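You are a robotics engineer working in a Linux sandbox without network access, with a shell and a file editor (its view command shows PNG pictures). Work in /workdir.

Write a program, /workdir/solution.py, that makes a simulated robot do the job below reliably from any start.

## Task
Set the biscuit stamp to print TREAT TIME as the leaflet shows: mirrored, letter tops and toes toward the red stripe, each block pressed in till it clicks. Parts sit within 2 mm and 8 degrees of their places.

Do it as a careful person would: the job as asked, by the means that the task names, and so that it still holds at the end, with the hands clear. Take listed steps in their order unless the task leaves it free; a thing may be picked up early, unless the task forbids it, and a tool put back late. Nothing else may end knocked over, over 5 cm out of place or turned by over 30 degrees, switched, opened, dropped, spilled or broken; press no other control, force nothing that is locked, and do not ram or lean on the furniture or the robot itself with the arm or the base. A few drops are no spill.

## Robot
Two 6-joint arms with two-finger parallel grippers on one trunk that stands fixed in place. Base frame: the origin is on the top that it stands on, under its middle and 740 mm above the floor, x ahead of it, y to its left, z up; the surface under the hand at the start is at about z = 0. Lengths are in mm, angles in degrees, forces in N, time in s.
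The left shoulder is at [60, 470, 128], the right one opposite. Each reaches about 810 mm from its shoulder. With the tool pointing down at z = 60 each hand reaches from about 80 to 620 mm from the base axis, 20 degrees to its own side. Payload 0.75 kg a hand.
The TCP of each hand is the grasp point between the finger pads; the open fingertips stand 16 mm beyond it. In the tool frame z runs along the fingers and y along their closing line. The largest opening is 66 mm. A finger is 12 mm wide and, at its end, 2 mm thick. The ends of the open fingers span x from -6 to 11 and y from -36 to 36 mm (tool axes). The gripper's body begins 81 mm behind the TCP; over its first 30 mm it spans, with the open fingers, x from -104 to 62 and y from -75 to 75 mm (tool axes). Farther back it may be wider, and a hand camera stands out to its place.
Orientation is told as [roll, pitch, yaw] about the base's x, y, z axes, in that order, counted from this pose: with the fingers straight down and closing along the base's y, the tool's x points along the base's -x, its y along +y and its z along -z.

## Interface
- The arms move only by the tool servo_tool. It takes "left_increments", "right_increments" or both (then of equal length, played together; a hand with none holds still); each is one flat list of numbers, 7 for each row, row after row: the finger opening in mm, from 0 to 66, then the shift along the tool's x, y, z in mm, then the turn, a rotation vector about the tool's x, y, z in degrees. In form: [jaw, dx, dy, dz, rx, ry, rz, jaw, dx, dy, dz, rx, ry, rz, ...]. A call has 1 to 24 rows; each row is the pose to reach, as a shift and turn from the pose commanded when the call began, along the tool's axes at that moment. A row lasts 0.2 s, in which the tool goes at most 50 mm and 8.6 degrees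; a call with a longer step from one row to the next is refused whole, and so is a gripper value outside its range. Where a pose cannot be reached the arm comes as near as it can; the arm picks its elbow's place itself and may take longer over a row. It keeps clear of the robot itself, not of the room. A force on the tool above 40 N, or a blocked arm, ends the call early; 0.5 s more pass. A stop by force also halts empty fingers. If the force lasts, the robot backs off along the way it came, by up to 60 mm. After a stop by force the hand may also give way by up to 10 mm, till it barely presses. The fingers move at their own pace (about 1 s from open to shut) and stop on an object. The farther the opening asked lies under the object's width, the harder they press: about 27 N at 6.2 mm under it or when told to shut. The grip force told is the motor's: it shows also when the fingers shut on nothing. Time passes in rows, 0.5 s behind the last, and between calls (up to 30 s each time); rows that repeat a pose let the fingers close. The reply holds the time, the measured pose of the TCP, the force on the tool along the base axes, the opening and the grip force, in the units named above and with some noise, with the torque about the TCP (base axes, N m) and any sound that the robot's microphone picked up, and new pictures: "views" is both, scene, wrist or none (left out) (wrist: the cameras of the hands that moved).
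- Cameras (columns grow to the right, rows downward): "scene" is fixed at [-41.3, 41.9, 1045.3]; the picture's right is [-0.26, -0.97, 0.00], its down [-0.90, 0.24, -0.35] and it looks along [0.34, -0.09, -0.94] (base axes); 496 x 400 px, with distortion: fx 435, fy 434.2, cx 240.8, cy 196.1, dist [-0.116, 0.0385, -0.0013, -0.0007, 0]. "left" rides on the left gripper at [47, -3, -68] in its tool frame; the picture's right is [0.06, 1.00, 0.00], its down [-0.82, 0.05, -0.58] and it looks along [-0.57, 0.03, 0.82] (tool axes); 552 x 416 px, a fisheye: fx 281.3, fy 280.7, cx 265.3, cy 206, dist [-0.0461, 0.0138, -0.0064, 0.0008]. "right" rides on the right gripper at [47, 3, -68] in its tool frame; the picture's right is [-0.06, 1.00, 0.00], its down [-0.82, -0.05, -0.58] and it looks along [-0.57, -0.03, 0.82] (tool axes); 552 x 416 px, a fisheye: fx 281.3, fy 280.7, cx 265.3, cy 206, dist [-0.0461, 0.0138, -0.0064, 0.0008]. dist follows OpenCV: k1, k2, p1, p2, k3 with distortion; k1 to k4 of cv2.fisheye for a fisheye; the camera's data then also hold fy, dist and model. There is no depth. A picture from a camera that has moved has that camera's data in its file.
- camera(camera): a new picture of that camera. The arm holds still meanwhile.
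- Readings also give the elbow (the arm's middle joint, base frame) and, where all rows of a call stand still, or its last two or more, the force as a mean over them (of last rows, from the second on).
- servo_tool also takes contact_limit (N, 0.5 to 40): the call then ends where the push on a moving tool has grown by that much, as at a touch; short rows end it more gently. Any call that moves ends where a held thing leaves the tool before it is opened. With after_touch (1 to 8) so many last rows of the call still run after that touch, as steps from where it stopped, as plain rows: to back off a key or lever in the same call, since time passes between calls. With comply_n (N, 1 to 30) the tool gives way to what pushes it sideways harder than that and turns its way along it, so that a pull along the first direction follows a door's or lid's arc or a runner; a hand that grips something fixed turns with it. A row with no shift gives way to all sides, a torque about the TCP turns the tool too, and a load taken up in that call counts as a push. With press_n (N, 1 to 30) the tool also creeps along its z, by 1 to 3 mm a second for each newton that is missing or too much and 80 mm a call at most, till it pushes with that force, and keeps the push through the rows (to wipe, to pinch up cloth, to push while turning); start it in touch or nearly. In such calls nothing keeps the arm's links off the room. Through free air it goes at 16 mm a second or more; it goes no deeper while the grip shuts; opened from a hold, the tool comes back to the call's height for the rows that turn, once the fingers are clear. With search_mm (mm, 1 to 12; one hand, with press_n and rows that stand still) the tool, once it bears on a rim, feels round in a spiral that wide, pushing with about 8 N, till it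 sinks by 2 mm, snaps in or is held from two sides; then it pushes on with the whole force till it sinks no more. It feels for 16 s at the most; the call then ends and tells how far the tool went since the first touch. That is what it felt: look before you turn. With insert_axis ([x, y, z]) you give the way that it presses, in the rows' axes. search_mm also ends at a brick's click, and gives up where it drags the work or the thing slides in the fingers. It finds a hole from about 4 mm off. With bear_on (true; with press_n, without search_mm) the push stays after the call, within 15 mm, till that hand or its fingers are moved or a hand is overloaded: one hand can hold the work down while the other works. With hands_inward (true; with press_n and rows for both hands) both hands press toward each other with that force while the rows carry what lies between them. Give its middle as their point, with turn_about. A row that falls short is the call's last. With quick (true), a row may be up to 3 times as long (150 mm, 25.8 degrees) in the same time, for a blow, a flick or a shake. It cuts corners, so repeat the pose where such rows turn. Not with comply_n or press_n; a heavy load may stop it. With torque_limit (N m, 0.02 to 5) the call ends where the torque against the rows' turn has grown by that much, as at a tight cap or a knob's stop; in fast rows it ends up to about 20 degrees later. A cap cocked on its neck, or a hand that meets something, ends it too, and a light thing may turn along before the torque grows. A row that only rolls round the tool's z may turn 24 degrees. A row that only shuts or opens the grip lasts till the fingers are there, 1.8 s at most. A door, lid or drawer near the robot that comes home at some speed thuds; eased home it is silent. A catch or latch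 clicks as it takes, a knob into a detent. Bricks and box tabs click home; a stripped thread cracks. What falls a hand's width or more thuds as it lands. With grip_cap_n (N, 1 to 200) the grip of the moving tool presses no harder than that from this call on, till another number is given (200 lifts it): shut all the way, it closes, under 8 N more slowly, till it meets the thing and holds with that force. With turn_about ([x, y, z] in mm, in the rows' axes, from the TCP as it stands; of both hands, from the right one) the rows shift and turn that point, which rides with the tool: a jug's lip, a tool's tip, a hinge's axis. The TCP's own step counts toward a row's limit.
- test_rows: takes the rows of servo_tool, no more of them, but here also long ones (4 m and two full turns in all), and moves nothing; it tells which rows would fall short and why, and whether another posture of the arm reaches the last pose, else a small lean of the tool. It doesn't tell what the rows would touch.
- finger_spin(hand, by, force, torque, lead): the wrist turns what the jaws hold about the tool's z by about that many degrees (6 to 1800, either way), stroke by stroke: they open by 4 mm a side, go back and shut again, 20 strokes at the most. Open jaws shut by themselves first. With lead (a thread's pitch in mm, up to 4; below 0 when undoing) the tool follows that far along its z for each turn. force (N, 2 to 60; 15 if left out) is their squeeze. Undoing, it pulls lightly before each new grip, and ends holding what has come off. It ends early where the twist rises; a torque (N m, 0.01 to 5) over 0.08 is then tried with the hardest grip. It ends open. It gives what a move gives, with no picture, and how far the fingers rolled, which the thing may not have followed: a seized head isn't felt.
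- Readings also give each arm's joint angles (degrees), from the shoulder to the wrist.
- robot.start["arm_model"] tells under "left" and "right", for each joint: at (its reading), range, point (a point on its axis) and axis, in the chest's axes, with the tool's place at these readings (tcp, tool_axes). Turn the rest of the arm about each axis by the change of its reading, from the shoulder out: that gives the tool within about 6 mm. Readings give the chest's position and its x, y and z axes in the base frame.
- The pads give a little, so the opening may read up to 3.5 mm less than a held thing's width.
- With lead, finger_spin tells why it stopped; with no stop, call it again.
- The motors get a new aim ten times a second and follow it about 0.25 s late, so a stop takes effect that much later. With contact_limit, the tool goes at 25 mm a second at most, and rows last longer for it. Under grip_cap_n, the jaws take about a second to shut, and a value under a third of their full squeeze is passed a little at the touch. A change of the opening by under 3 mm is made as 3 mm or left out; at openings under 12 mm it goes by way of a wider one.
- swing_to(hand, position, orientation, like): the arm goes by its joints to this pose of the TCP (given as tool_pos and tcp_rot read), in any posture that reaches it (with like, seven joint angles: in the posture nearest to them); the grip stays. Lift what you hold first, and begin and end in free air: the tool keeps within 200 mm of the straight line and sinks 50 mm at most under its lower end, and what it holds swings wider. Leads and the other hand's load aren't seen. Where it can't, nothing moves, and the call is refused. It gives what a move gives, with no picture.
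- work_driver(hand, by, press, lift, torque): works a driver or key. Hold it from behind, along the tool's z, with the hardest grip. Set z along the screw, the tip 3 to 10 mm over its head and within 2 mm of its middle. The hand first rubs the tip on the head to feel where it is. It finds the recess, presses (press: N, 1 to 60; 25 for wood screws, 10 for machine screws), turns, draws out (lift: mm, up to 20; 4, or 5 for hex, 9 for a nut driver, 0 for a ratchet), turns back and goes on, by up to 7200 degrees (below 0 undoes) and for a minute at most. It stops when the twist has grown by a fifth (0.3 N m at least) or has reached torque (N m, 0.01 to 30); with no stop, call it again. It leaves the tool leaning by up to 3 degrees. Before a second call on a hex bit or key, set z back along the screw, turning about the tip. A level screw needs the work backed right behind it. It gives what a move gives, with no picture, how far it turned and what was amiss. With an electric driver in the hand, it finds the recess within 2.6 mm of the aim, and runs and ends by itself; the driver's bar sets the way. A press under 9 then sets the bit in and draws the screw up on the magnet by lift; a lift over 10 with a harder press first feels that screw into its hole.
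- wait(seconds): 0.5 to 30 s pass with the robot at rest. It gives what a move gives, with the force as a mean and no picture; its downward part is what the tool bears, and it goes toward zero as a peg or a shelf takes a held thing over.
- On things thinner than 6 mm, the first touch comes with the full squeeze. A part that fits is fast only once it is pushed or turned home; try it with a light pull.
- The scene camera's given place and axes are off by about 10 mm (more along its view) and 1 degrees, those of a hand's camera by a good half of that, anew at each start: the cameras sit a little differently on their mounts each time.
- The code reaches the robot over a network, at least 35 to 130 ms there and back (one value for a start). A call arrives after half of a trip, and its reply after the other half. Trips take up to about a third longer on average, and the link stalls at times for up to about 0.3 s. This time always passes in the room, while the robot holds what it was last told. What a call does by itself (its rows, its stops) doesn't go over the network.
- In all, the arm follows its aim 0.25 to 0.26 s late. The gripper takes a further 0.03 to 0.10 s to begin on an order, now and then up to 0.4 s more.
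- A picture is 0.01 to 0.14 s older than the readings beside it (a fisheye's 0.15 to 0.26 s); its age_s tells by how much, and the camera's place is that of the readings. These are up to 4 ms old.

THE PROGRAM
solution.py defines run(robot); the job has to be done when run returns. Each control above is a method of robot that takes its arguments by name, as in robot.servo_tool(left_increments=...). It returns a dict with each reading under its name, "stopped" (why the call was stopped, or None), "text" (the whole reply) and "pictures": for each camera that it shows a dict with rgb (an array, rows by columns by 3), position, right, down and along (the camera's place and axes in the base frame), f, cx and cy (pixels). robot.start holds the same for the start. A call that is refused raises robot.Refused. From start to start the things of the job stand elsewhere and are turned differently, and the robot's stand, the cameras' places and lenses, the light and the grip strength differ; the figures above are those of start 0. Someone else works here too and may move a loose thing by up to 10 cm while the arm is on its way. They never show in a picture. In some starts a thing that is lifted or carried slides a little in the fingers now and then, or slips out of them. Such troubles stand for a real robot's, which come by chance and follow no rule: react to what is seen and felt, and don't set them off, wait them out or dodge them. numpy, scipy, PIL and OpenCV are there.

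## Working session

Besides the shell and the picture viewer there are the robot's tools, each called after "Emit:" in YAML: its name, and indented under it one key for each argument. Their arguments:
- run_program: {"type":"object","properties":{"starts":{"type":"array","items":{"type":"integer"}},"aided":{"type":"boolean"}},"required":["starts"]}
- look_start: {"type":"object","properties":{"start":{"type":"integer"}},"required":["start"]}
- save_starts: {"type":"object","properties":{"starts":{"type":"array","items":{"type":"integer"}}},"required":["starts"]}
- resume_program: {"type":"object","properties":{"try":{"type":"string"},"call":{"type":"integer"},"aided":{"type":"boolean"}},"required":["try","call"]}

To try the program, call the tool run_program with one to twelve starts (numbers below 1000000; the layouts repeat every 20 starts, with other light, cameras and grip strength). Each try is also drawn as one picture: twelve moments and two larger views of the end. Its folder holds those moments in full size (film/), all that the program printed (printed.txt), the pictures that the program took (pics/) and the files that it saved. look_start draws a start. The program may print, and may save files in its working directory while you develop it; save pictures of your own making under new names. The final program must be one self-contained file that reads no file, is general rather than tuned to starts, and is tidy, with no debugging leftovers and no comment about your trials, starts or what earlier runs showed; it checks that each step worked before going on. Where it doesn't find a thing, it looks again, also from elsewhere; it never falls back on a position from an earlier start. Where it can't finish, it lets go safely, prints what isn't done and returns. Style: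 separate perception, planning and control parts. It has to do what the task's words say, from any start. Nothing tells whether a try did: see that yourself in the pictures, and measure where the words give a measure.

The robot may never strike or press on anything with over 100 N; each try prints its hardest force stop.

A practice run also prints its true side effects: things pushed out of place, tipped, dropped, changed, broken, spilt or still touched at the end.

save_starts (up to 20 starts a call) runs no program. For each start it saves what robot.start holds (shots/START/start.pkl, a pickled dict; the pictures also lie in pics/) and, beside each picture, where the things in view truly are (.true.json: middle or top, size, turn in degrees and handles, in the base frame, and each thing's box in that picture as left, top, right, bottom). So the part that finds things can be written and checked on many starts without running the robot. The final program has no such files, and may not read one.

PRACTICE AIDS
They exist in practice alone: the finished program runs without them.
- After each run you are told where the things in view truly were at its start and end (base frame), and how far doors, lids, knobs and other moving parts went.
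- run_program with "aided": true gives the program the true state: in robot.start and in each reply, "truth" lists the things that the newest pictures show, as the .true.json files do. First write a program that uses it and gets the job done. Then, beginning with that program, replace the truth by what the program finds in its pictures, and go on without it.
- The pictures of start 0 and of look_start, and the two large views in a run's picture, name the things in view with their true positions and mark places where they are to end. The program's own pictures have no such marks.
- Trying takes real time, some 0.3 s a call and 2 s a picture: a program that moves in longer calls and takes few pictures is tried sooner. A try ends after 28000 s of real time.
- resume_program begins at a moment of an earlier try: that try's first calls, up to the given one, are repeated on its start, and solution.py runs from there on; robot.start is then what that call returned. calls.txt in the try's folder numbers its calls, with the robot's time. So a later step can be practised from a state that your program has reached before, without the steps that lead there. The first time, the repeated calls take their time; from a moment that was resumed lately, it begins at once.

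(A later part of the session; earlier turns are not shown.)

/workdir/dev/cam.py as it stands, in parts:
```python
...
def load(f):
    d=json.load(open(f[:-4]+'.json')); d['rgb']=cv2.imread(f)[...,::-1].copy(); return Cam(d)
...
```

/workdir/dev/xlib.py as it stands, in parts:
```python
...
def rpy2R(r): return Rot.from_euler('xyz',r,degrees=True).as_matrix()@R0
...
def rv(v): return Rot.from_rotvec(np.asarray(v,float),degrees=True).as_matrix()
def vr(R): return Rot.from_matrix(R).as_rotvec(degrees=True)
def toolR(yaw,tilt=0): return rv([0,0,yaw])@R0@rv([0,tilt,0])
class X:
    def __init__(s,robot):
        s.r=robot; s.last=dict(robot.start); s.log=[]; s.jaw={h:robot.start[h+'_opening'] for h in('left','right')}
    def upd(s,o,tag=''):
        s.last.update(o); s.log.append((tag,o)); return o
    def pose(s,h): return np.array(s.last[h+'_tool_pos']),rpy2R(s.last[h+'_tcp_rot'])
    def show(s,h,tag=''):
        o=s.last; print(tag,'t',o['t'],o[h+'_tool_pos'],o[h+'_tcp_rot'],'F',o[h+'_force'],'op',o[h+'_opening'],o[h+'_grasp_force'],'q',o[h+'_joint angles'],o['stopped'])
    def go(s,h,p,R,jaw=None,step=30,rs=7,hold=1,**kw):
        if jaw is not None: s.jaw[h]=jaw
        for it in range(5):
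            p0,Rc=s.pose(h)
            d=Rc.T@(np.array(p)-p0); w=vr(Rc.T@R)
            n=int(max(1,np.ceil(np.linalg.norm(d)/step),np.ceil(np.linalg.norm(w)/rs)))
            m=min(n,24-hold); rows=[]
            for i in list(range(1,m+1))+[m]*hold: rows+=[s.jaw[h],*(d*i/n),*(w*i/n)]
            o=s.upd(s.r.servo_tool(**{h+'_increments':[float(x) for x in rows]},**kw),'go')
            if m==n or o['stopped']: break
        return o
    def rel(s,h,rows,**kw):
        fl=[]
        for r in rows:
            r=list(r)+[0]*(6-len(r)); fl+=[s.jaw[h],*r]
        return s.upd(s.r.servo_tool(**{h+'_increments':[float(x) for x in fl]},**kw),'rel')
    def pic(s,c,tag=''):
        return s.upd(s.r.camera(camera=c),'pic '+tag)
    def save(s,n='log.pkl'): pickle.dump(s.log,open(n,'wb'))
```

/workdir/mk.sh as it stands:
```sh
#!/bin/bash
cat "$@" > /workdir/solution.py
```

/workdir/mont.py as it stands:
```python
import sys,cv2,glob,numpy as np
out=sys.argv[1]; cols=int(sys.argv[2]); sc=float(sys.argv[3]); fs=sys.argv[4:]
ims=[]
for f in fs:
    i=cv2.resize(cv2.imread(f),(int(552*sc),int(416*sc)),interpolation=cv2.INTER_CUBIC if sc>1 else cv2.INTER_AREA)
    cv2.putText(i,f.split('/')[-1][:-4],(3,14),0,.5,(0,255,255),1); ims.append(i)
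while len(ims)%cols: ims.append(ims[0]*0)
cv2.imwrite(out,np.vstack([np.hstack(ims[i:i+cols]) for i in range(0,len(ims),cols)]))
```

```bash
cd /workdir; python3 -c "import matplotlib" ; cat > dev/t3.py <<'E'
import sys; sys.path.insert(0,'dev')
from xlib import *
rec=pickle.load(open('runs/004_start0/rec.pkl','rb'))
c=np.zeros(3)
for i,(tag,d,o) in enumerate(rec[:121]):
    c+=d[:3]
    if i%2==1 or tag in('wait',): print(tag,c,o['right_tool_pos'],o['right_tcp_rot'],[o['right_joint angles'][k] for k in(0,1,3,4,5,6)],o['right_force'])
E
python3 dev/t3.py
```

```text
ax0 [2. 0. 0.] [284.1, -19.3, 100.3] [-0.2, -0.3, 90.1] [63.6, 31.3, 68.9, -0.1, 79.5, -26.5] [0.1, -0.6, 0.9]
ax0 [4. 0. 0.] [283.0, -21.9, 97.0] [0.1, 0.3, 90.2] [63.6, 31.3, 69.5, -0.1, 79.4, -26.6] [1.9, 3.8, 2.9]
ax0 [6. 0. 0.] [282.1, -23.9, 94.4] [0.3, 0.6, 90.3] [63.6, 31.3, 70.1, -0.1, 79.3, -26.7] [3.0, 6.8, 1.3]
ax0 [8. 0. 0.] [281.3, -25.6, 91.4] [0.4, 1.0, 90.4] [63.6, 31.3, 70.7, -0.1, 79.1, -26.8] [3.0, 8.3, 0.1]
ax0 [6. 0. 0.] [281.3, -25.6, 91.5] [0.4, 0.9, 90.4] [63.6, 31.3, 70.7, -0.1, 79.1, -26.8] [-0.4, -0.5, -1.5]
ax0 [4. 0. 0.] [281.8, -24.3, 93.6] [0.3, 0.7, 90.4] [63.6, 31.3, 70.3, -0.1, 79.2, -26.8] [-2.9, -5.6, -3.5]
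ax0 [2. 0. 0.] [282.8, -22.2, 96.6] [0.1, 0.3, 90.4] [63.6, 31.3, 69.7, -0.1, 79.3, -26.8] [-2.9, -8.1, -2.0]
ax0 [0. 0. 0.] [283.0, -19.8, 98.6] [0.0, 0.1, 90.3] [63.7, 31.6, 68.8, -0.1, 79.7, -26.7] [-4.4, -9.0, -0.5]
ax0 [-2.  0.  0.] [282.8, -18.1, 99.1] [0.0, 0.1, 90.3] [63.8, 31.9, 68.1, -0.1, 80.1, -26.6] [-3.6, -8.4, -1.6]
ax0 [-4.  0.  0.] [282.4, -16.4, 98.6] [0.0, 0.1, 90.4] [63.9, 32.2, 67.7, -0.1, 80.3, -26.5] [-4.4, -9.4, -0.3]
ax0 [-6.  0.  0.] [282.6, -14.3, 98.9] [0.0, 0.1, 90.4] [64.0, 32.6, 66.9, -0.1, 80.6, -26.4] [-3.9, -9.1, -1.1]
ax0 [-8.  0.  0.] [282.5, -12.0, 97.9] [0.1, 0.2, 90.4] [64.1, 33.2, 66.2, -0.1, 80.9, -26.3] [-5.7, -9.6, -2.5]
ax0 [-6.  0.  0.] [282.5, -11.9, 97.9] [0.1, 0.2, 90.4] [64.1, 33.2, 66.2, -0.1, 80.9, -26.3] [1.1, 1.4, 1.0]
ax0 [-4.  0.  0.] [281.4, -14.0, 94.4] [0.3, 0.6, 90.4] [64.1, 33.2, 66.9, -0.1, 80.6, -26.3] [3.6, 7.1, 1.6]
ax0 [-2.  0.  0.] [281.4, -15.8, 92.3] [0.4, 0.9, 90.5] [64.0, 33.1, 67.4, 0.0, 80.5, -26.4] [3.6, 8.1, 1.2]
ax0 [0. 0. 0.] [280.8, -18.1, 88.8] [0.6, 1.2, 90.5] [64.0, 33.1, 68.2, 0.0, 80.1, -26.5] [5.7, 11.6, 0.6]
ax0 [2. 0. 0.] [281.0, -19.1, 88.1] [0.6, 1.2, 90.4] [63.9, 32.9, 68.6, 0.0, 79.9, -26.6] [4.9, 10.7, 0.4]
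ax0 [4. 0. 0.] [280.6, -21.0, 87.9] [0.6, 1.2, 90.4] [63.9, 32.5, 69.3, 0.0, 79.6, -26.6] [5.2, 11.8, 0.4]
hold [4. 0. 0.] [280.6, -21.4, 88.1] [0.6, 1.2, 90.4] [63.8, 32.4, 69.5, 0.0, 79.5, -26.6] [4.8, 11.0, -0.2]
wait [4. 0. 0.] [280.4, -21.5, 88.8] [0.5, 1.1, 90.4] [63.8, 32.2, 69.6, 0.0, 79.5, -26.6] [2.8, 7.7, -0.7]
ax1 [4. 2. 0.] [280.4, -22.8, 88.8] [0.6, 1.2, 90.4] [63.8, 32.1, 69.9, 0.0, 79.4, -26.6] [5.3, 10.6, 0.4]
ax1 [4. 4. 0.] [279.9, -22.7, 89.0] [0.6, 1.2, 90.3] [63.9, 32.0, 69.9, 0.0, 79.4, -26.5] [5.3, 9.9, -0.4]
ax1 [4. 6. 0.] [277.3, -23.1, 88.0] [0.6, 1.3, 90.4] [64.1, 31.8, 70.4, 0.0, 79.2, -26.3] [5.0, 10.3, -0.6]
ax1 [4. 8. 0.] [276.4, -23.9, 88.8] [0.6, 1.2, 90.4] [64.1, 31.6, 70.8, 0.0, 79.0, -26.2] [5.2, 10.8, -0.1]
ax1 [4. 6. 0.] [275.9, -23.6, 88.9] [0.6, 1.2, 90.4] [64.2, 31.5, 70.9, 0.0, 79.0, -26.2] [3.5, 7.8, -1.1]
ax1 [4. 4. 0.] [275.9, -23.5, 89.3] [0.6, 1.1, 90.4] [64.2, 31.5, 70.8, 0.0, 79.0, -26.3] [0.4, 1.1, -2.6]
ax1 [4. 2. 0.] [278.5, -23.5, 91.1] [0.5, 0.9, 90.5] [64.0, 31.5, 70.5, 0.0, 79.1, -26.5] [-1.7, -3.1, -3.1]
ax1 [4. 0. 0.] [279.5, -23.6, 91.6] [0.4, 0.9, 90.4] [63.8, 31.5, 70.4, 0.0, 79.2, -26.6] [-1.9, -3.2, -2.6]
ax1 [ 4. -2.  0.] [281.7, -22.9, 93.6] [0.3, 0.6, 90.4] [63.6, 31.5, 70.0, 0.0, 79.3, -26.8] [-3.2, -5.0, -2.6]
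ax1 [ 4. -4.  0.] [283.6, -22.6, 95.5] [0.2, 0.4, 90.4] [63.5, 31.5, 69.6, 0.0, 79.4, -27.0] [-4.0, -7.3, -0.9]
ax1 [ 4. -6.  0.] [285.3, -22.7, 96.0] [0.2, 0.3, 90.4] [63.3, 31.5, 69.4, 0.0, 79.5, -27.2] [-4.2, -6.3, -2.1]
ax1 [ 4. -8.  0.] [287.5, -22.8, 98.0] [0.1, 0.2, 90.5] [63.0, 31.5, 69.0, 0.0, 79.7, -27.5] [-4.3, -8.7, -2.4]
ax1 [ 4. -6.  0.] [287.9, -22.2, 98.3] [0.0, 0.1, 90.4] [63.0, 31.6, 68.8, 0.0, 79.7, -27.5] [-2.6, -6.2, -0.9]
ax1 [ 4. -4.  0.] [287.5, -22.1, 97.9] [0.1, 0.1, 90.4] [63.1, 31.6, 68.9, 0.0, 79.7, -27.3] [2.0, 2.9, 2.0]
ax1 [ 4. -2.  0.] [285.7, -22.3, 96.6] [0.2, 0.3, 90.3] [63.2, 31.6, 69.1, 0.0, 79.7, -27.1] [2.0, 5.1, 1.6]
ax1 [4. 0. 0.] [283.7, -22.8, 94.8] [0.3, 0.6, 90.3] [63.4, 31.6, 69.6, 0.0, 79.6, -26.9] [3.0, 6.8, 2.2]
ax1 [4. 2. 0.] [281.1, -22.9, 93.8] [0.4, 0.7, 90.3] [63.7, 31.5, 69.8, 0.0, 79.5, -26.7] [4.2, 6.9, 0.0]
ax1 [4. 4. 0.] [279.9, -23.7, 91.5] [0.5, 0.9, 90.3] [63.8, 31.5, 70.3, 0.0, 79.3, -26.6] [4.8, 8.5, 0.8]
hold [4. 4. 0.] [279.8, -23.8, 91.6] [0.5, 0.9, 90.3] [63.8, 31.5, 70.3, 0.0, 79.3, -26.6] [3.9, 7.1, 0.7]
wait [4. 4. 0.] [278.9, -23.9, 91.9] [0.4, 0.8, 90.4] [63.9, 31.3, 70.5, 0.0, 79.1, -26.5] [2.6, 5.6, 0.2]
ax2 [4. 4. 2.] [279.1, -23.4, 92.0] [0.3, 0.7, 90.4] [63.9, 31.3, 70.5, 0.0, 78.9, -26.5] [3.6, 6.9, 0.6]
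ax2 [4. 4. 4.] [279.3, -22.4, 91.8] [0.2, 0.5, 90.4] [63.9, 31.3, 70.6, 0.0, 78.7, -26.5] [2.3, 4.8, 1.6]
ax2 [4. 4. 6.] [279.2, -22.3, 90.8] [0.2, 0.3, 90.4] [63.9, 31.3, 70.8, 0.0, 78.3, -26.5] [2.0, 6.2, 1.9]
ax2 [4. 4. 8.] [279.4, -22.2, 89.7] [0.1, 0.2, 90.4] [63.9, 31.3, 71.0, 0.0, 78.0, -26.5] [2.7, 5.6, 1.7]
ax2 [4. 4. 6.] [279.2, -22.3, 89.6] [0.1, 0.3, 90.4] [63.9, 31.3, 71.1, 0.0, 78.0, -26.5] [0.7, 2.2, 0.3]
ax2 [4. 4. 4.] [278.8, -23.1, 89.7] [0.3, 0.5, 90.4] [63.9, 31.3, 71.1, 0.0, 78.3, -26.5] [0.0, -0.1, -2.4]
ax2 [4. 4. 2.] [278.6, -23.7, 89.7] [0.3, 0.7, 90.4] [63.9, 31.3, 71.1, 0.0, 78.5, -26.5] [-1.0, -2.1, -2.1]
ax2 [4. 4. 0.] [277.9, -24.5, 90.5] [0.5, 0.9, 90.4] [63.9, 31.3, 70.9, 0.0, 78.9, -26.5] [-2.2, -3.6, -3.3]
ax2 [ 4.  4. -2.] [277.6, -24.9, 91.0] [0.5, 1.1, 90.4] [63.9, 31.2, 70.9, 0.0, 79.1, -26.5] [-1.4, -1.8, -3.3]
ax2 [ 4.  4. -4.] [277.9, -24.2, 92.2] [0.5, 1.0, 90.4] [63.9, 31.2, 70.7, 0.0, 79.3, -26.5] [-0.8, -1.5, -2.9]
ax2 [ 4.  4. -6.] [278.3, -24.2, 94.4] [0.5, 1.0, 90.4] [63.9, 31.2, 70.3, 0.0, 79.7, -26.5] [-0.5, -1.2, -2.9]
ax2 [ 4.  4. -8.] [278.1, -24.3, 96.4] [0.6, 1.1, 90.4] [63.9, 31.2, 69.9, 0.0, 80.2, -26.5] [-0.2, -1.5, -2.9]
ax2 [ 4.  4. -6.] [278.4, -24.0, 97.3] [0.5, 1.0, 90.4] [63.9, 31.1, 69.8, 0.0, 80.2, -26.5] [0.4, 2.5, -0.9]
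ax2 [ 4.  4. -4.] [278.6, -23.4, 97.7] [0.4, 0.8, 90.4] [63.9, 31.1, 69.8, 0.0, 80.1, -26.5] [1.7, 3.7, 0.3]
ax2 [ 4.  4. -2.] [278.9, -22.6, 97.6] [0.3, 0.6, 90.4] [63.9, 31.1, 69.8, 0.0, 79.8, -26.5] [1.8, 3.3, 1.2]
ax2 [4. 4. 0.] [278.9, -22.1, 96.7] [0.2, 0.4, 90.4] [63.9, 31.1, 70.0, 0.0, 79.4, -26.5] [2.4, 5.9, 2.6]
ax2 [4. 4. 2.] [278.7, -22.7, 94.5] [0.2, 0.4, 90.4] [63.9, 31.1, 70.5, 0.0, 79.0, -26.5] [1.3, 4.0, 1.3]
ax2 [4. 4. 4.] [278.9, -22.4, 93.3] [0.2, 0.3, 90.4] [63.9, 31.1, 70.7, 0.0, 78.6, -26.5] [3.3, 5.1, 1.8]
hold [4. 4. 4.] [278.8, -22.5, 93.1] [0.2, 0.3, 90.4] [63.9, 31.1, 70.7, 0.0, 78.6, -26.5] [2.6, 4.7, 1.2]
wait [4. 4. 4.] [278.6, -22.6, 92.6] [0.2, 0.4, 90.4] [64.0, 31.0, 70.9, 0.0, 78.6, -26.5] [1.2, 2.3, 0.6]Traceback (most recent call last):
  File "<string>", line 1, in <module>
    import matplotlib
ModuleNotFoundError: No module named 'matplotlib'
```

```bash
cd /workdir; cat > dev/kin.py <<'E'
import numpy as np
from scipy.spatial.transform import Rotation as Rot
IDX=[0,1,3,4,5,6]
def rotm(a,t):
    K=np.array([[0,-a[2],a[1]],[a[2],0,-a[0]],[-a[1],a[0],0]]);return np.eye(3)+np.sin(t)*K+(1-np.cos(t))*K@K
class Kin:
    def __init__(s,start,h):
        m=start['arm_model'][h];C=np.array(start['chest axes']).T;c=np.array(start['chest position'])
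        s.q0=np.array(m['at'])[IDX];s.P=np.array(m['point'])[IDX]@C.T+c
        s.A=np.array(m['axis'])[IDX]@C.T;s.A/=np.linalg.norm(s.A,axis=1)[:,None]
        u,_,v=np.linalg.svd(C@np.array(m['tool_axes']).T);s.R=u@v;s.p=C@np.array(m['tcp'])+c
    def fk(s,q,full=False):
        R=np.eye(3);t=np.zeros(3);P=[];A=[]
        for i in range(6):
            P.append(R@s.P[i]+t);A.append(R@s.A[i])
            r=rotm(s.A[i],np.radians(q[i]-s.q0[i]));t=R@(s.P[i]-r@s.P[i])+t;R=R@r
        p=R@s.p+t;P=np.array(P);A=np.array(A)
        if full: return p,R@s.R,P,A
        return p,R@s.R
    def jac(s,q):
        p,R,P,A=s.fk(q,True);return np.vstack([np.cross(A,p-P).T*np.pi/180,A.T])
    def ik(s,p,R,q):
        q=np.array(q,float)
        for i in range(30):
            p1,R1=s.fk(q);e=np.r_[p-p1,Rot.from_matrix(R@R1.T).as_rotvec(degrees=True)]
            if abs(e).max()<1e-4:break
            q+=np.clip(np.linalg.solve(s.jac(q),e),-15,15)
        return q
E
cat > dev/t4.py <<'E'
import sys; sys.path.insert(0,'dev')
from xlib import *
from kin import *
np.set_printoptions(precision=2,suppress=True,linewidth=170)
for s in(0,5):
  st=pickle.load(open(f'shots/{s}/start.pkl','rb'))
  for h in('left','right'):
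    k=Kin(st,h);p,R,P,A=k.fk(np.zeros(6),True);print(h,p,R.ravel(),'\n',np.c_[P,A*10])
st=pickle.load(open(f'shots/0/start.pkl','rb'));k=Kin(st,'right')
log=pickle.load(open('runs/003_start0/log.pkl','rb'))
for t,o in log[1::5]:
    if 'right_joint angles' in o:
        q=np.array(o['right_joint angles'])[IDX];p,R=k.fk(q);print(q,p-o['right_tool_pos'],vr(R@rpy2R(o['right_tcp_rot']).T))
rec=pickle.load(open('runs/004_start0/rec.pkl','rb'))
pc=np.array([283,-20,100.]);Rc=toolR(90)
D=[]
for i,(tag,d,o) in enumerate(rec):
    pc=pc+Rc@np.array(d[:3]);Rc=Rc@rv(d[3:])
    q=np.array(o['right_joint angles'])[IDX];qm=k.ik(np.array(o['right_tool_pos']),rpy2R(o['right_tcp_rot']),q);qc=k.ik(pc,Rc,q)
    J=k.jac(qm);tau=(J[:3].T@np.array(o['right_force']))*180/np.pi/1000+J[3:].T@np.array(o['right_moment'])
    D.append(np.r_[qc,qm,tau,q])
D=np.array(D);np.save('dev/D.npy',D)
E=D[:,:6]-D[:,6:12]
for j in range(6): print(j,'lag range',E[:120,j].min().round(2),E[:120,j].max().round(2),'rnd',E[120:,j].min().round(2),E[120:,j].max().round(2),'fit tau',np.polyfit(E[:,j],D[:,12+j],1),np.corrcoef(E[:,j],D[:,12+j])[0,1].round(2))
import cv2
im=np.full((1200,1600,3),255,np.uint8)
for j in range(6):
    m=D[:,j].mean();sc=90/abs(D[:,j]-m).max()
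    for y,col in((D[:,j]-m,(0,0,255)),(D[:,6+j]-D[:,6+j].mean(),(255,0,0))):
        cv2.polylines(im,[np.c_[np.arange(len(y))*8,100+200*j-y*sc].astype(np.int32)],False,col,1,cv2.LINE_AA)
    cv2.putText(im,'%.2f'%(90/sc),(0,200*j+20),0,.6,(0,0,0))
cv2.imwrite('v/a.png',im)
E
python3 dev/t4.py
```

```text
left [119.3  470.02 927.67] [ 1.  0. -0. -0.  1. -0.  0.  0.  1.] 
 [[ 59.81 470.02  80.     0.     0.   -10.  ]
 [ 59.81 470.02 128.    -0.    10.     0.  ]
 [119.38 470.   427.99  -0.    10.    -0.  ]
 [119.36 470.05 628.03  -0.    -0.   -10.  ]
 [119.39 470.03 727.95  -0.    10.     0.  ]
 [119.33 470.04 832.66  -0.     0.   -10.  ]]
right [ 119.51 -469.93  927.78] [ 1. -0. -0.  0.  1.  0.  0. -0.  1.] 
 [[  60.19 -469.98   80.      0.      0.     10.  ]
 [  60.19 -469.98  128.     -0.     10.      0.  ]
 [ 119.7  -469.98  428.02   -0.     10.      0.  ]
 [ 119.61 -469.93  628.02   -0.      0.     10.  ]
 [ 119.62 -469.87  728.05   -0.     10.     -0.  ]
 [ 119.57 -469.9   832.86   -0.      0.     10.  ]]
left [119.47 470.01 927.69] [ 1.  0. -0. -0.  1.  0.  0. -0.  1.] 
 [[ 60.   470.    79.9    0.     0.   -10.  ]
 [ 60.   470.   127.9   -0.    10.     0.  ]
 [119.53 470.06 427.91  -0.    10.    -0.  ]
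 [119.44 469.97 627.89   0.     0.   -10.  ]
 [119.52 469.97 727.95  -0.    10.    -0.  ]
 [119.54 469.95 832.67   0.    -0.   -10.  ]]
right [ 119.49 -469.94  927.72] [ 1. -0. -0.  0.  1.  0.  0. -0.  1.] 
 [[  60.   -470.     79.9     0.      0.     10.  ]
 [  60.   -470.    127.9     0.     10.      0.  ]
 [ 119.53 -469.96  427.97    0.     10.     -0.  ]
 [ 119.56 -470.    628.03    0.      0.     10.  ]
 [ 119.57 -470.03  728.      0.     10.     -0.  ]
 [ 119.59 -469.93  832.71    0.      0.     10.  ]]
[63.6 30.  59.2  0.  91.2 63.5] [-0.02  0.22  0.61] [ 0.05 -0.07 -0.02]
[ 63.8  33.4  73.2   0.   73.6 -26.2] [-0.33  0.15 -0.06] [-0.03  0.08  0.08]
[ 58.7  17.4  92.4   0.   70.3 -31.3] [0.5  0.32 0.11] [ 0.06 -0.05 -0.02]
[ 27.8   1.4 126.4   0.   52.9 -35.6] [0.12 0.21 0.33] [-0.06 -0.08  0.08]
[ 27.5  -4.4 120.6   0.   64.1  54.6] [0.31 0.43 0.08] [ 0.07 -0.01  0.08]
0 lag range -0.5 0.14 rnd -0.56 0.2 fit tau [-0.3  -0.07] -0.19
1 lag range -1.93 0.15 rnd -1.95 0.36 fit tau [0.24 0.37] 0.18
2 lag range -0.47 1.08 rnd -0.81 1.16 fit tau [-4.07  0.67] -0.85
3 lag range -0.05 0.1 rnd -0.28 0.57 fit tau [-0.22 -0.  ] -0.28
4 lag range -0.55 0.36 rnd -0.6 0.79 fit tau [ 2.7  -0.31] 0.55
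5 lag range -0.1 0.54 rnd -0.38 0.6 fit tau [-0.02  0.  ] -0.16
```

View /workdir/v/a.png

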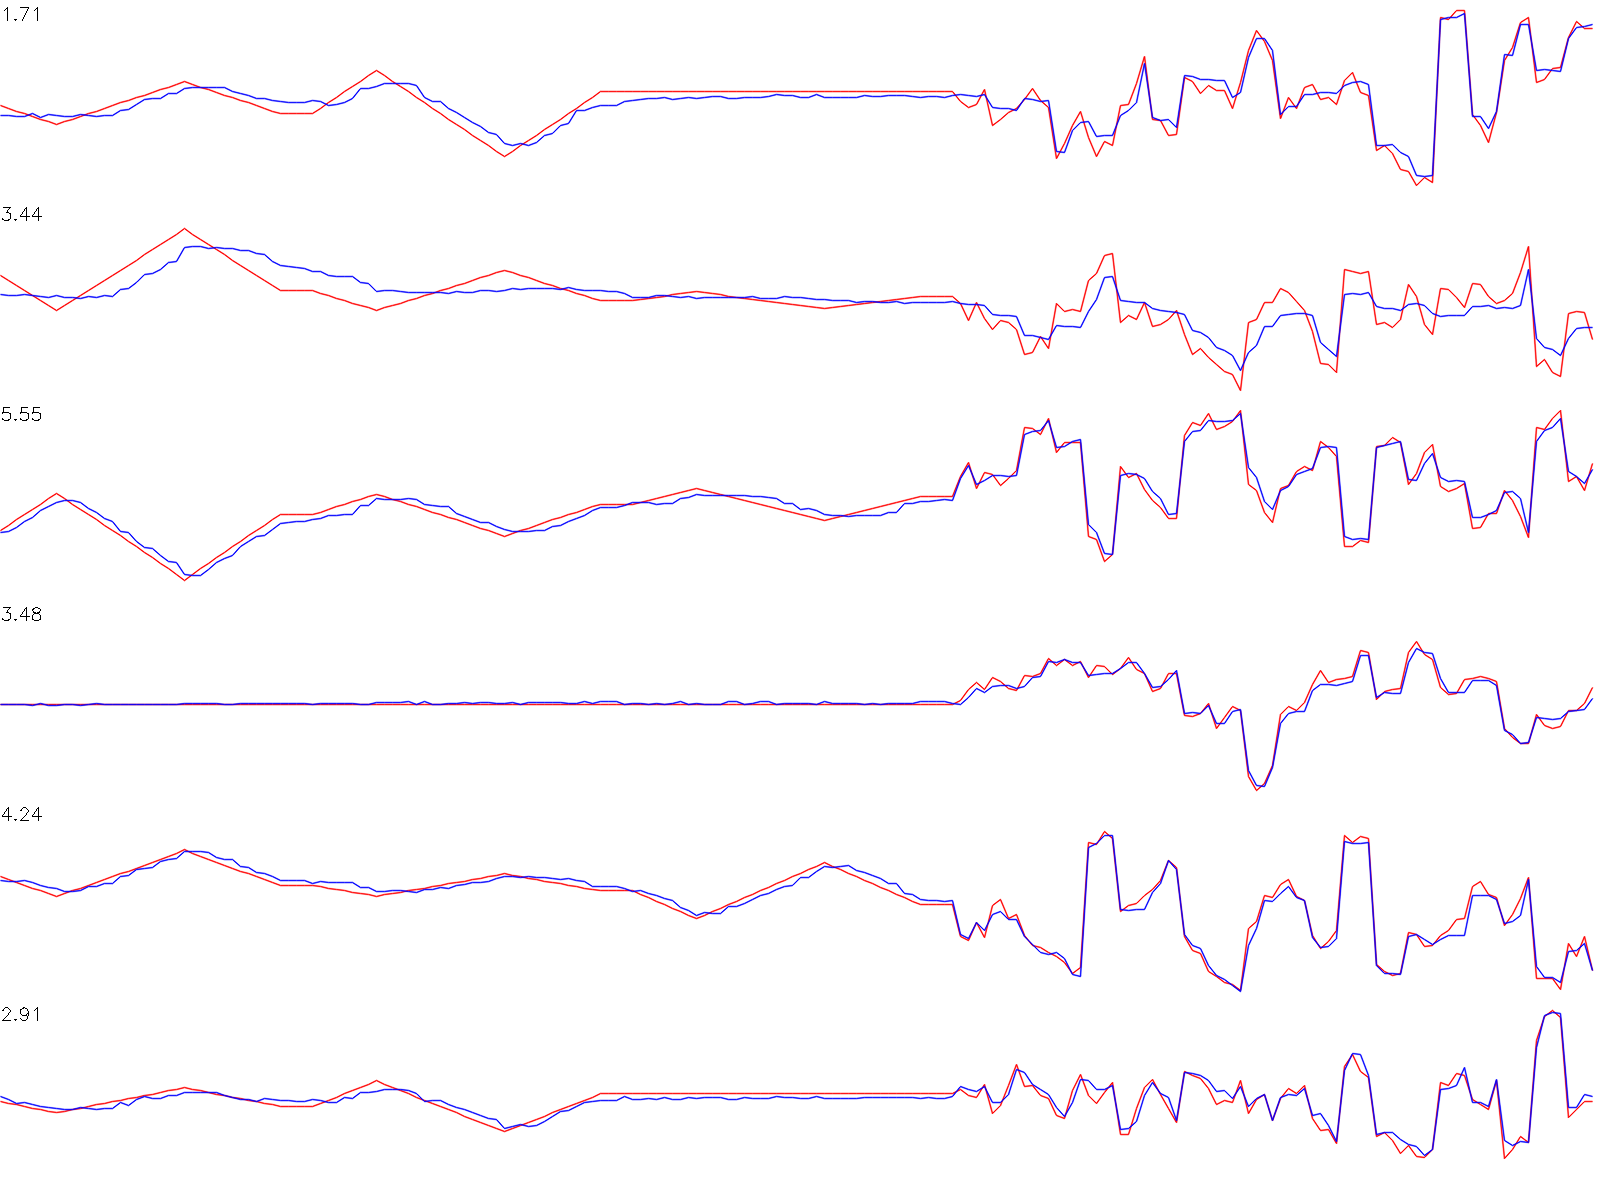

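```bash
cd /workdir; cat > dev/e3.py <<'E'
def run(robot):
    x=X(robot)
    t0=time.time()
    bar=np.array([t for t in robot.start['truth'] if t['name']=='stamp bar'][0]['centre'])*[1,1,0]
    for h,sg,ot in(('right',1,'left'),('left',-1,'right')):
        x.go(ot,[230,380*sg,230],toolR(-30*sg))
        for d,yaw,tilt in [((0,-40,170),0,0),((0,-40,120),45,0),((0,-40,100),90,0),((0,-100,90),90,0),((0,0,80),90,0),((-40,-130,130),60,-45),((-20,-90,150),-30,0),((-20,-60,140),-80,0),((0,-110,130),80,35),
            ((-60,-60,130),0,-40),((20,-60,130),0,30),((-30,-220,200),70,-20),((20,-100,140),150,0),((0,-250,150),90,-30),((0,-40,100),90,0)]:
            p=bar+np.array(d)*[1,sg,1]; R=toolR(yaw*sg,-tilt)
            o=x.go(h,p,R); x.show(h,'a')
            x.pic(h)
        x.go(h,bar+[0,-420*sg,120],toolR(0))
        for j in(66,45,24,0):
            x.jaw[h]=j; x.rel(h,[[0]]*6); x.show(h); x.pic(h,'jaw')
        x.jaw[h]=66
    x.go('right',[250,-20,150],toolR(90)); x.go('left',[250,190,130],toolR(-90,60)); x.pic('left'); x.pic('scene')
    x.go('right',[250,-20,150],toolR(0)); x.pic('left')
    x.save(); print(time.time()-t0)
E
./mk.sh dev/xlib.py dev/e3.py; python3 - <<'E'
import sys; sys.path.insert(0,'/workdir/dev')
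from xlib import *
R=toolR(0,45); print('z',R[:,2],'cam',R@[47,0,-68])
E
```

```text
z [-0.70710678  0.         -0.70710678] cam [14.8492424   0.         81.31727984]
```

```bash
cd /workdir; sed -i 's/toolR(yaw\*sg,-tilt)/toolR(yaw*sg,tilt)/; s/((-40,-130,130),60,-45)/((-40,-150,110),70,-25)/; s/((-60,-60,130),0,-40)/((-60,-100,110),0,-20)/; s/((0,-250,150),90,-30)/((0,-250,110),90,-30)/' dev/e3.py; ./mk.sh dev/xlib.py dev/e3.py
```

```text
(no output)
```

Emit:
run_program:
  starts: [0,1,5]
  aided: true

```text
start 0: the program ran to its end; ended at 125 s after 88 calls; force stops 0; side effects: none; picture: runs/005_start0/film.png
truly, at the start (base frame, mm): type block middle [446.0, -52.0, 21.0], turned -149.0 degrees; type block middle [403.0, 10.0, 21.0], turned 113.0 degrees; type block middle [394.0, -268.0, 21.0], turned 1.0 degrees; type block middle [367.0, 103.0, 21.0], turned 33.0 degrees; type block middle [180.0, 254.0, 21.0], turned 111.0 degrees; type block middle [200.0, -301.0, 21.0], turned -86.0 degrees; type block middle [201.0, -91.0, 21.0], turned -170.0 degrees; type block middle [150.0, -158.0, 12.0], turned -176.0 degrees; type block middle [330.0, -329.0, 21.0], turned -27.0 degrees; type block middle [418.0, 92.0, 21.0], turned 159.0 degrees; type block middle [434.0, -153.0, 21.0], turned 45.0 degrees; type block middle [344.0, -29.0, 21.0], turned 177.0 degrees; stamp bar middle [283.0, -20.0, 28.0], turned -90.0 degrees; stamp parts board middle [335.0, -20.0, 10.0], turned -90.0 degrees; stamp leaflet middle [625.0, -243.0, 133.0], turned -88.0 degrees; carton leaflet middle [681.0, 310.0, 133.0], turned 90.0 degrees
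truly, at the end (base frame, mm): type block middle [446.0, -52.0, 21.0], turned -149.0 degrees; type block middle [403.0, 10.0, 21.0], turned 113.0 degrees; type block middle [394.0, -268.0, 21.0], turned 1.0 degrees; type block middle [367.0, 103.0, 21.0], turned 33.0 degrees; type block middle [180.0, 254.0, 21.0], turned 111.0 degrees; type block middle [200.0, -301.0, 21.0], turned -86.0 degrees; type block middle [201.0, -91.0, 21.0], turned -170.0 degrees; type block middle [150.0, -158.0, 12.0], turned -176.0 degrees; type block middle [330.0, -329.0, 21.0], turned -27.0 degrees; type block middle [418.0, 92.0, 21.0], turned 159.0 degrees; type block middle [434.0, -153.0, 21.0], turned 45.0 degrees; type block middle [344.0, -29.0, 21.0], turned 177.0 degrees; stamp bar middle [283.0, -20.0, 28.0], turned -90.0 degrees; stamp parts board middle [335.0, -20.0, 10.0], turned -90.0 degrees; carton leaflet middle [681.0, 310.0, 133.0], turned 90.0 degrees; stamp leaflet middle [625.0, -243.0, 133.0], turned -88.0 degrees
3.6 [281.8, 20.1, 167.4] [0.5, -0.1, -0.3] F [-3.6, 9.2, -3.6] op 66.0 0.2 q [63.9, 30.4, 0.0, 57.6, -0.3, 92.4, 63.6] None
a t 65.9 [282.7, 18.1, 126.0] [-0.2, -0.3, -44.7] F [0.4, -0.8, 3.5] op 66.0 0.1 q [63.8, 30.6, 0.0, 65.2, 0.1, 83.9, 19.0] None
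a t 68.2 [282.6, 20.5, 99.9] [0.2, -0.1, -90.0] F [0.5, -2.8, 3.1] op 66.0 0.1 q [63.7, 31.1, 0.0, 69.3, -0.1, 79.5, -26.4] None
a t 69.8 [283.3, 82.3, 77.0] [-0.8, 1.3, -90.2] F [4.1, -7.4, -0.8] op 66.0 0.0 q [60.1, 22.9, 0.0, 87.5, 0.0, 71.2, -30.2] None
a t 71.5 [281.7, -18.9, 90.4] [0.3, -0.8, -89.8] F [-3.8, 10.2, -1.3] op 66.0 0.1 q [65.6, 39.1, 0.0, 57.1, 0.1, 82.9, -24.3] None
a t 73.7 [242.3, 126.1, 106.3] [0.1, -24.6, -70.4] F [3.3, -5.6, -0.4] op 66.0 0.3 q [59.9, -3.1, 0.0, 121.5, 6.9, 37.5, -15.2] None
a t 77.6 [263.9, 73.9, 154.6] [-0.5, -0.1, 29.9] F [-3.4, 6.8, -2.2] op 66.0 0.1 q [62.8, 17.5, 0.0, 80.6, -0.1, 81.4, 92.7] None
a t 80.2 [265.3, 40.8, 140.2] [0.0, 0.1, 80.3] F [-3.9, 6.7, -2.3] op 66.0 0.0 q [64.4, 24.3, 0.0, 72.8, 0.1, 82.8, 144.7] None
a t 86.9 [283.4, 90.8, 123.0] [-0.3, 35.7, -80.3] F [6.8, -12.6, -0.3] op 66.0 0.1 q [63.7, 44.1, 0.0, 49.1, -10.8, 121.0, -19.3] None
a t 90.7 [222.1, 80.5, 114.4] [-0.1, -20.1, -0.1] F [1.1, -6.4, 0.0] op 66.0 0.1 q [76.5, 11.8, 0.0, 99.1, -21.4, 65.6, 84.7] None
a t 93.2 [302.9, 41.3, 135.8] [-1.0, 29.4, -0.6] F [-7.8, 9.1, -2.5] op 66.0 0.0 q [51.4, 42.3, 0.0, 47.7, 24.2, 107.3, 54.7] None
a t 96.5 [252.4, 198.0, 199.9] [-0.3, -19.4, -70.0] F [2.7, -4.4, 2.1] op 66.0 0.1 q [50.8, -16.2, 0.0, 114.8, 7.3, 63.4, -21.5] None
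a t 99.9 [303.2, 82.7, 142.5] [0.6, -0.1, -149.8] F [-3.1, 5.4, -1.2] op 66.0 0.1 q [57.8, 20.1, 0.0, 78.9, 0.0, 80.4, -92.0] None
a t 102.8 [283.6, 227.9, 107.5] [-0.5, -29.8, -90.2] F [5.4, -3.3, -1.2] op 66.0 0.0 q [32.4, -9.5, 0.0, 130.1, 34.5, 48.5, -78.8] None
a t 105.2 [282.8, 20.9, 102.6] [0.2, 0.0, -89.9] F [-3.5, 8.3, -0.6] op 66.0 0.0 q [63.7, 31.0, 0.0, 69.0, -0.2, 79.9, -26.2] None
 t 110.5 [282.2, 397.5, 118.5] [-0.5, 0.1, -0.1] F [4.4, -2.2, -0.7] op 66.0 0.1 q [17.7, -19.6, 0.0, 131.6, 0.5, 68.0, 17.3] None
 t 112.7 [281.9, 397.7, 118.6] [-0.5, 0.1, 0.0] F [3.4, -2.5, 0.9] op 44.9 0.0 q [17.7, -19.7, 0.0, 131.6, 0.5, 68.0, 17.5] None
 t 115.0 [281.4, 397.9, 118.1] [-0.5, 0.1, 0.0] F [3.6, -2.2, 0.7] op 24.1 0.1 q [17.7, -19.7, 0.0, 131.8, 0.5, 68.0, 17.4] None
 t 117.3 [281.1, 398.1, 118.3] [-0.5, 0.0, -0.1] F [4.5, -1.7, 0.1] op 0.0 21.1 q [17.6, -19.8, 0.0, 131.8, 0.5, 68.0, 17.3] None
133.13173365592957

start 1: the program ran to its end; ended at 124 s after 87 calls; force stops 0; side effects: none; picture: runs/005_start1/film.png
truly, at the start (base frame, mm): type block middle [289.0, -164.0, 21.0], turned -3.0 degrees; type block middle [403.0, 106.0, 21.0], turned -140.0 degrees; type block middle [255.0, -345.0, 21.0], turned 55.0 degrees; type block middle [403.0, -47.0, 21.0], turned 96.0 degrees; type block middle [143.0, 162.0, 21.0], turned 50.0 degrees; type block middle [204.0, -238.0, 21.0], turned 41.0 degrees; type block middle [154.0, -10.0, 21.0], turned 49.0 degrees; type block middle [142.0, -241.0, 21.0], turned -134.0 degrees; type block middle [295.0, -332.0, 21.0], turned -4.0 degrees; type block middle [288.0, -89.0, 21.0], turned 19.0 degrees; type block middle [396.0, 11.0, 21.0], turned -25.0 degrees; type block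 middle [375.0, -92.0, 21.0], turned 153.0 degrees; stamp bar middle [233.0, -70.0, 28.0], turned -90.0 degrees; stamp parts board middle [285.0, -70.0, 10.0], turned -90.0 degrees; stamp leaflet middle [568.0, -187.0, 133.0], turned -90.0 degrees
truly, at the end (base frame, mm): type block middle [289.0, -164.0, 21.0], turned -3.0 degrees; type block middle [403.0, 106.0, 21.0], turned -140.0 degrees; type block middle [255.0, -345.0, 21.0], turned 55.0 degrees; type block middle [403.0, -47.0, 21.0], turned 96.0 degrees; type block middle [143.0, 162.0, 21.0], turned 50.0 degrees; type block middle [204.0, -238.0, 21.0], turned 41.0 degrees; type block middle [154.0, -10.0, 21.0], turned 49.0 degrees; type block middle [142.0, -241.0, 21.0], turned -134.0 degrees; type block middle [295.0, -332.0, 21.0], turned -4.0 degrees; type block middle [288.0, -89.0, 21.0], turned 19.0 degrees; type block middle [396.0, 11.0, 21.0], turned -25.0 degrees; type block middle [375.0, -92.0, 21.0], turned 153.0 degrees; stamp bar middle [233.0, -70.0, 28.0], turned -90.0 degrees; stamp parts board middle [285.0, -70.0, 10.0], turned -90.0 degrees; stamp leaflet middle [568.0, -187.0, 133.0], turned -90.0 degrees; carton leaflet middle [631.0, 260.0, 133.0], turned 90.0 degrees
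.9 [233.1, -28.4, 168.4] [0.7, -0.2, -0.4] F [-3.8, 12.4, -4.1] op 66.0 0.1 q [71.0, 38.3, 0.0, 43.7, -0.4, 98.6, 70.5] None
a t 66.3 [232.5, -33.1, 116.4] [0.2, 0.3, -44.8] F [3.3, -8.5, 1.4] op 66.0 0.0 q [71.1, 38.5, 0.0, 53.4, -0.1, 88.5, 26.3] None
a t 68.6 [231.5, -30.3, 90.9] [-0.2, 0.6, -89.9] F [4.0, -14.1, -0.1] op 66.0 0.2 q [71.1, 38.4, 0.0, 58.4, 0.0, 83.8, -18.9] None
a t 70.1 [233.0, 30.1, 91.1] [0.0, 0.0, -90.1] F [4.8, -10.3, -1.1] op 66.0 0.1 q [68.5, 25.8, 0.0, 79.9, 0.0, 74.3, -21.6] None
a t 71.8 [234.8, -68.0, 92.8] [0.3, -0.8, -90.2] F [-4.3, 13.5, -1.9] op 66.0 0.0 q [72.0, 48.0, 0.0, 40.5, 0.0, 90.7, -18.3] None
a t 74.0 [192.6, 77.8, 102.0] [-0.2, -24.7, -70.0] F [3.0, -6.9, -0.6] op 66.0 0.0 q [71.5, 1.4, 0.0, 117.0, -0.7, 37.0, 1.9] None
a t 77.9 [210.8, 23.5, 157.1] [-0.8, -0.1, 29.6] F [-2.5, 7.9, -2.8] op 66.0 0.0 q [71.4, 22.5, 0.0, 72.4, -0.2, 84.3, 101.1] None
a t 80.4 [215.8, -10.2, 138.9] [0.1, -0.2, 80.5] F [-3.5, 10.2, -3.4] op 66.0 0.0 q [72.0, 31.1, 0.0, 61.9, 0.0, 87.2, 152.5] None
a t 85.3 [227.5, 24.4, 133.0] [12.4, 26.2, -27.7] F [0.4, -1.6, 1.3] op 66.0 0.1 q [66.9, 51.7, 0.0, 30.5, 7.5, 125.8, 39.1] None
a t 87.8 [171.9, 32.0, 101.3] [1.5, -19.9, -1.0] F [2.6, -8.7, -0.6] op 66.0 0.0 q [84.4, 20.5, 0.0, 88.7, -21.1, 71.2, 90.6] None
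a t 90.3 [253.4, -8.2, 136.1] [-0.8, 29.6, -0.3] F [-7.4, 13.1, -2.8] op 66.0 0.0 q [58.5, 46.7, 0.0, 39.7, 26.7, 107.7, 63.4] None
a t 93.6 [203.5, 149.6, 200.0] [-0.6, -19.8, -69.2] F [3.2, -6.2, 2.6] op 66.0 0.0 q [64.6, -13.6, 0.0, 112.4, 2.5, 61.6, -5.6] None
a t 97.0 [251.1, 30.8, 141.4] [0.2, 0.2, -150.3] F [-3.5, 8.5, -2.7] op 66.0 0.0 q [66.6, 24.9, 0.0, 71.7, -0.3, 83.2, -83.7] None
a t 99.9 [234.0, 176.8, 107.6] [-0.2, -29.9, -90.9] F [4.2, -5.3, -0.2] op 66.0 0.1 q [47.7, -10.5, 0.0, 131.2, 31.4, 41.2, -63.9] None
a t 102.2 [235.3, -25.5, 101.6] [0.1, -0.1, -89.4] F [-3.1, 10.9, -2.5] op 66.0 0.0 q [70.6, 36.7, 0.0, 59.4, -0.1, 83.8, -18.9] None
 t 107.5 [233.4, 347.1, 118.9] [-0.6, 0.1, -0.3] F [4.6, -4.7, -0.7] op 66.0 0.1 q [34.8, -24.1, 0.0, 135.1, 0.6, 68.8, 34.2] None
 t 109.8 [232.5, 347.4, 118.4] [-0.5, 0.2, 0.1] F [4.3, -2.2, 0.9] op 45.1 0.1 q [34.8, -24.2, 0.0, 135.3, 0.6, 68.8, 34.7] None
 t 111.9 [232.0, 347.2, 118.2] [-0.5, 0.2, 0.2] F [2.8, -1.7, 0.0] op 24.0 0.0 q [34.9, -24.2, 0.0, 135.3, 0.6, 68.8, 34.8] None
 t 114.5 [232.2, 347.4, 118.3] [-0.5, 0.2, 0.2] F [2.1, -1.5, 0.0] op 0.0 26.6 q [35.0, -24.2, 0.0, 135.4, 0.6, 68.8, 34.8] None
134.642648935318

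start 5: the program crashed; ended at 0 s after 1 calls; force stops 0; side effects: none; picture: runs/005_start5/film.png
truly, at the start (base frame, mm): type block middle [293.0, -99.0, 21.0], turned 51.0 degrees; type block middle [380.0, 172.0, 21.0], turned 43.0 degrees; type block middle [382.0, -227.0, 21.0], turned 68.0 degrees; type block middle [369.0, -39.0, 21.0], turned -51.0 degrees; type block middle [150.0, 50.0, 21.0], turned -151.0 degrees; type block middle [134.0, -85.0, 21.0], turned 84.0 degrees; type block middle [178.0, -27.0, 21.0], turned 89.0 degrees; type block middle [154.0, -256.0, 21.0], turned 6.0 degrees; type block middle [252.0, -228.0, 21.0], turned 134.0 degrees; type block middle [338.0, -79.0, 21.0], turned 109.0 degrees; type block middle [406.0, 28.0, 21.0], turned -166.0 degrees; type block middle [327.0, 14.0, 21.0], turned 163.0 degrees; stamp parts board middle [285.0, 30.0, 10.0], turned -90.0 degrees; stamp bar middle [233.0, 30.0, 28.0], turned -90.0 degrees; stamp leaflet middle [612.0, -93.0, 133.0], turned -91.0 degrees; carton leaflet middle [631.0, 360.0, 133.0], turned 90.0 degrees
truly, at the end (base frame, mm): type block middle [293.0, -99.0, 21.0], turned 51.0 degrees; type block middle [380.0, 172.0, 21.0], turned 43.0 degrees; type block middle [382.0, -227.0, 21.0], turned 68.0 degrees; type block middle [369.0, -39.0, 21.0], turned -51.0 degrees; type block middle [150.0, 50.0, 21.0], turned -151.0 degrees; type block middle [134.0, -85.0, 21.0], turned 84.0 degrees; type block middle [178.0, -27.0, 21.0], turned 89.0 degrees; type block middle [154.0, -256.0, 21.0], turned 6.0 degrees; type block middle [252.0, -228.0, 21.0], turned 134.0 degrees; type block middle [338.0, -79.0, 21.0], turned 109.0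 degrees; type block middle [406.0, 28.0, 21.0], turned -166.0 degrees; type block middle [327.0, 14.0, 21.0], turned 163.0 degrees; stamp parts board middle [285.0, 30.0, 10.0], turned -90.0 degrees; stamp bar middle [233.0, 30.0, 28.0], turned -90.0 degrees; stamp leaflet middle [612.0, -93.0, 133.0], turned -91.0 degrees; carton leaflet middle [631.0, 360.0, 133.0], turned 90.0 degrees
Traceback (most recent call last):
  File "solution.py", line 41, in run
    x.go(ot,[230,380*sg,230],toolR(-30*sg))
    ~~~~^^^^^^^^^^^^^^^^^^^^^^^^^^^^^^^^^^^
  File "solution.py", line 25, in go
    o=s.upd(s.r.servo_tool(**{h+'_increments':[float(x) for x in rows]},**kw),'go')
            ~~~~~~~~~~~~~~^^^^^^^^^^^^^^^^^^^^^^^^^^^^^^^^^^^^^^^^^^^^^^^^^^^
Refused: 66.1 is not a number from 0 to 66
```

```bash
cd /workdir; sed -i "s/s.jaw={h:robot.start\[h+'_opening'\] for/s.jaw={h:min(66,max(0,robot.start[h+'_opening'])) for/; s/o=s.last; print(tag,/o=s.last; print(file=LOG,flush=True,end='');lp(tag,/" dev/xlib.py; python3 - <<'E'
s=open('/workdir/dev/xlib.py').read()
s=s.replace("print(file=LOG,flush=True,end='');","").replace("class X:","def lp(*a):\n    with open('out.txt','a') as f: print(*a,file=f)\nclass X:")
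open('/workdir/dev/xlib.py','w').write(s)
E
ls -la --time-style=full-iso runs/005_start*/log.pkl runs/005_start*/solution.py; python3 mont.py v/a.png 3 1 $(ls runs/005_start0/pics/*right.png | tail -4) $(ls runs/005_start0/pics/*left.png | tail -2)
```

```text
-rw-r--r-- 1 agent agent 28453332 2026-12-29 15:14:00.555938753 +0000 runs/005_start0/log.pkl
-rw-r--r-- 1 agent agent     2997 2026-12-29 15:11:46.616021638 +0000 runs/005_start0/solution.py
-rw-r--r-- 1 agent agent 28447163 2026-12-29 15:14:01.747938796 +0000 runs/005_start1/log.pkl
-rw-r--r-- 1 agent agent     2997 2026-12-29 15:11:45.998137735 +0000 runs/005_start1/solution.py
-rw-r--r-- 1 agent agent     2997 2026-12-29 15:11:46.348201344 +0000 runs/005_start5/solution.py
```

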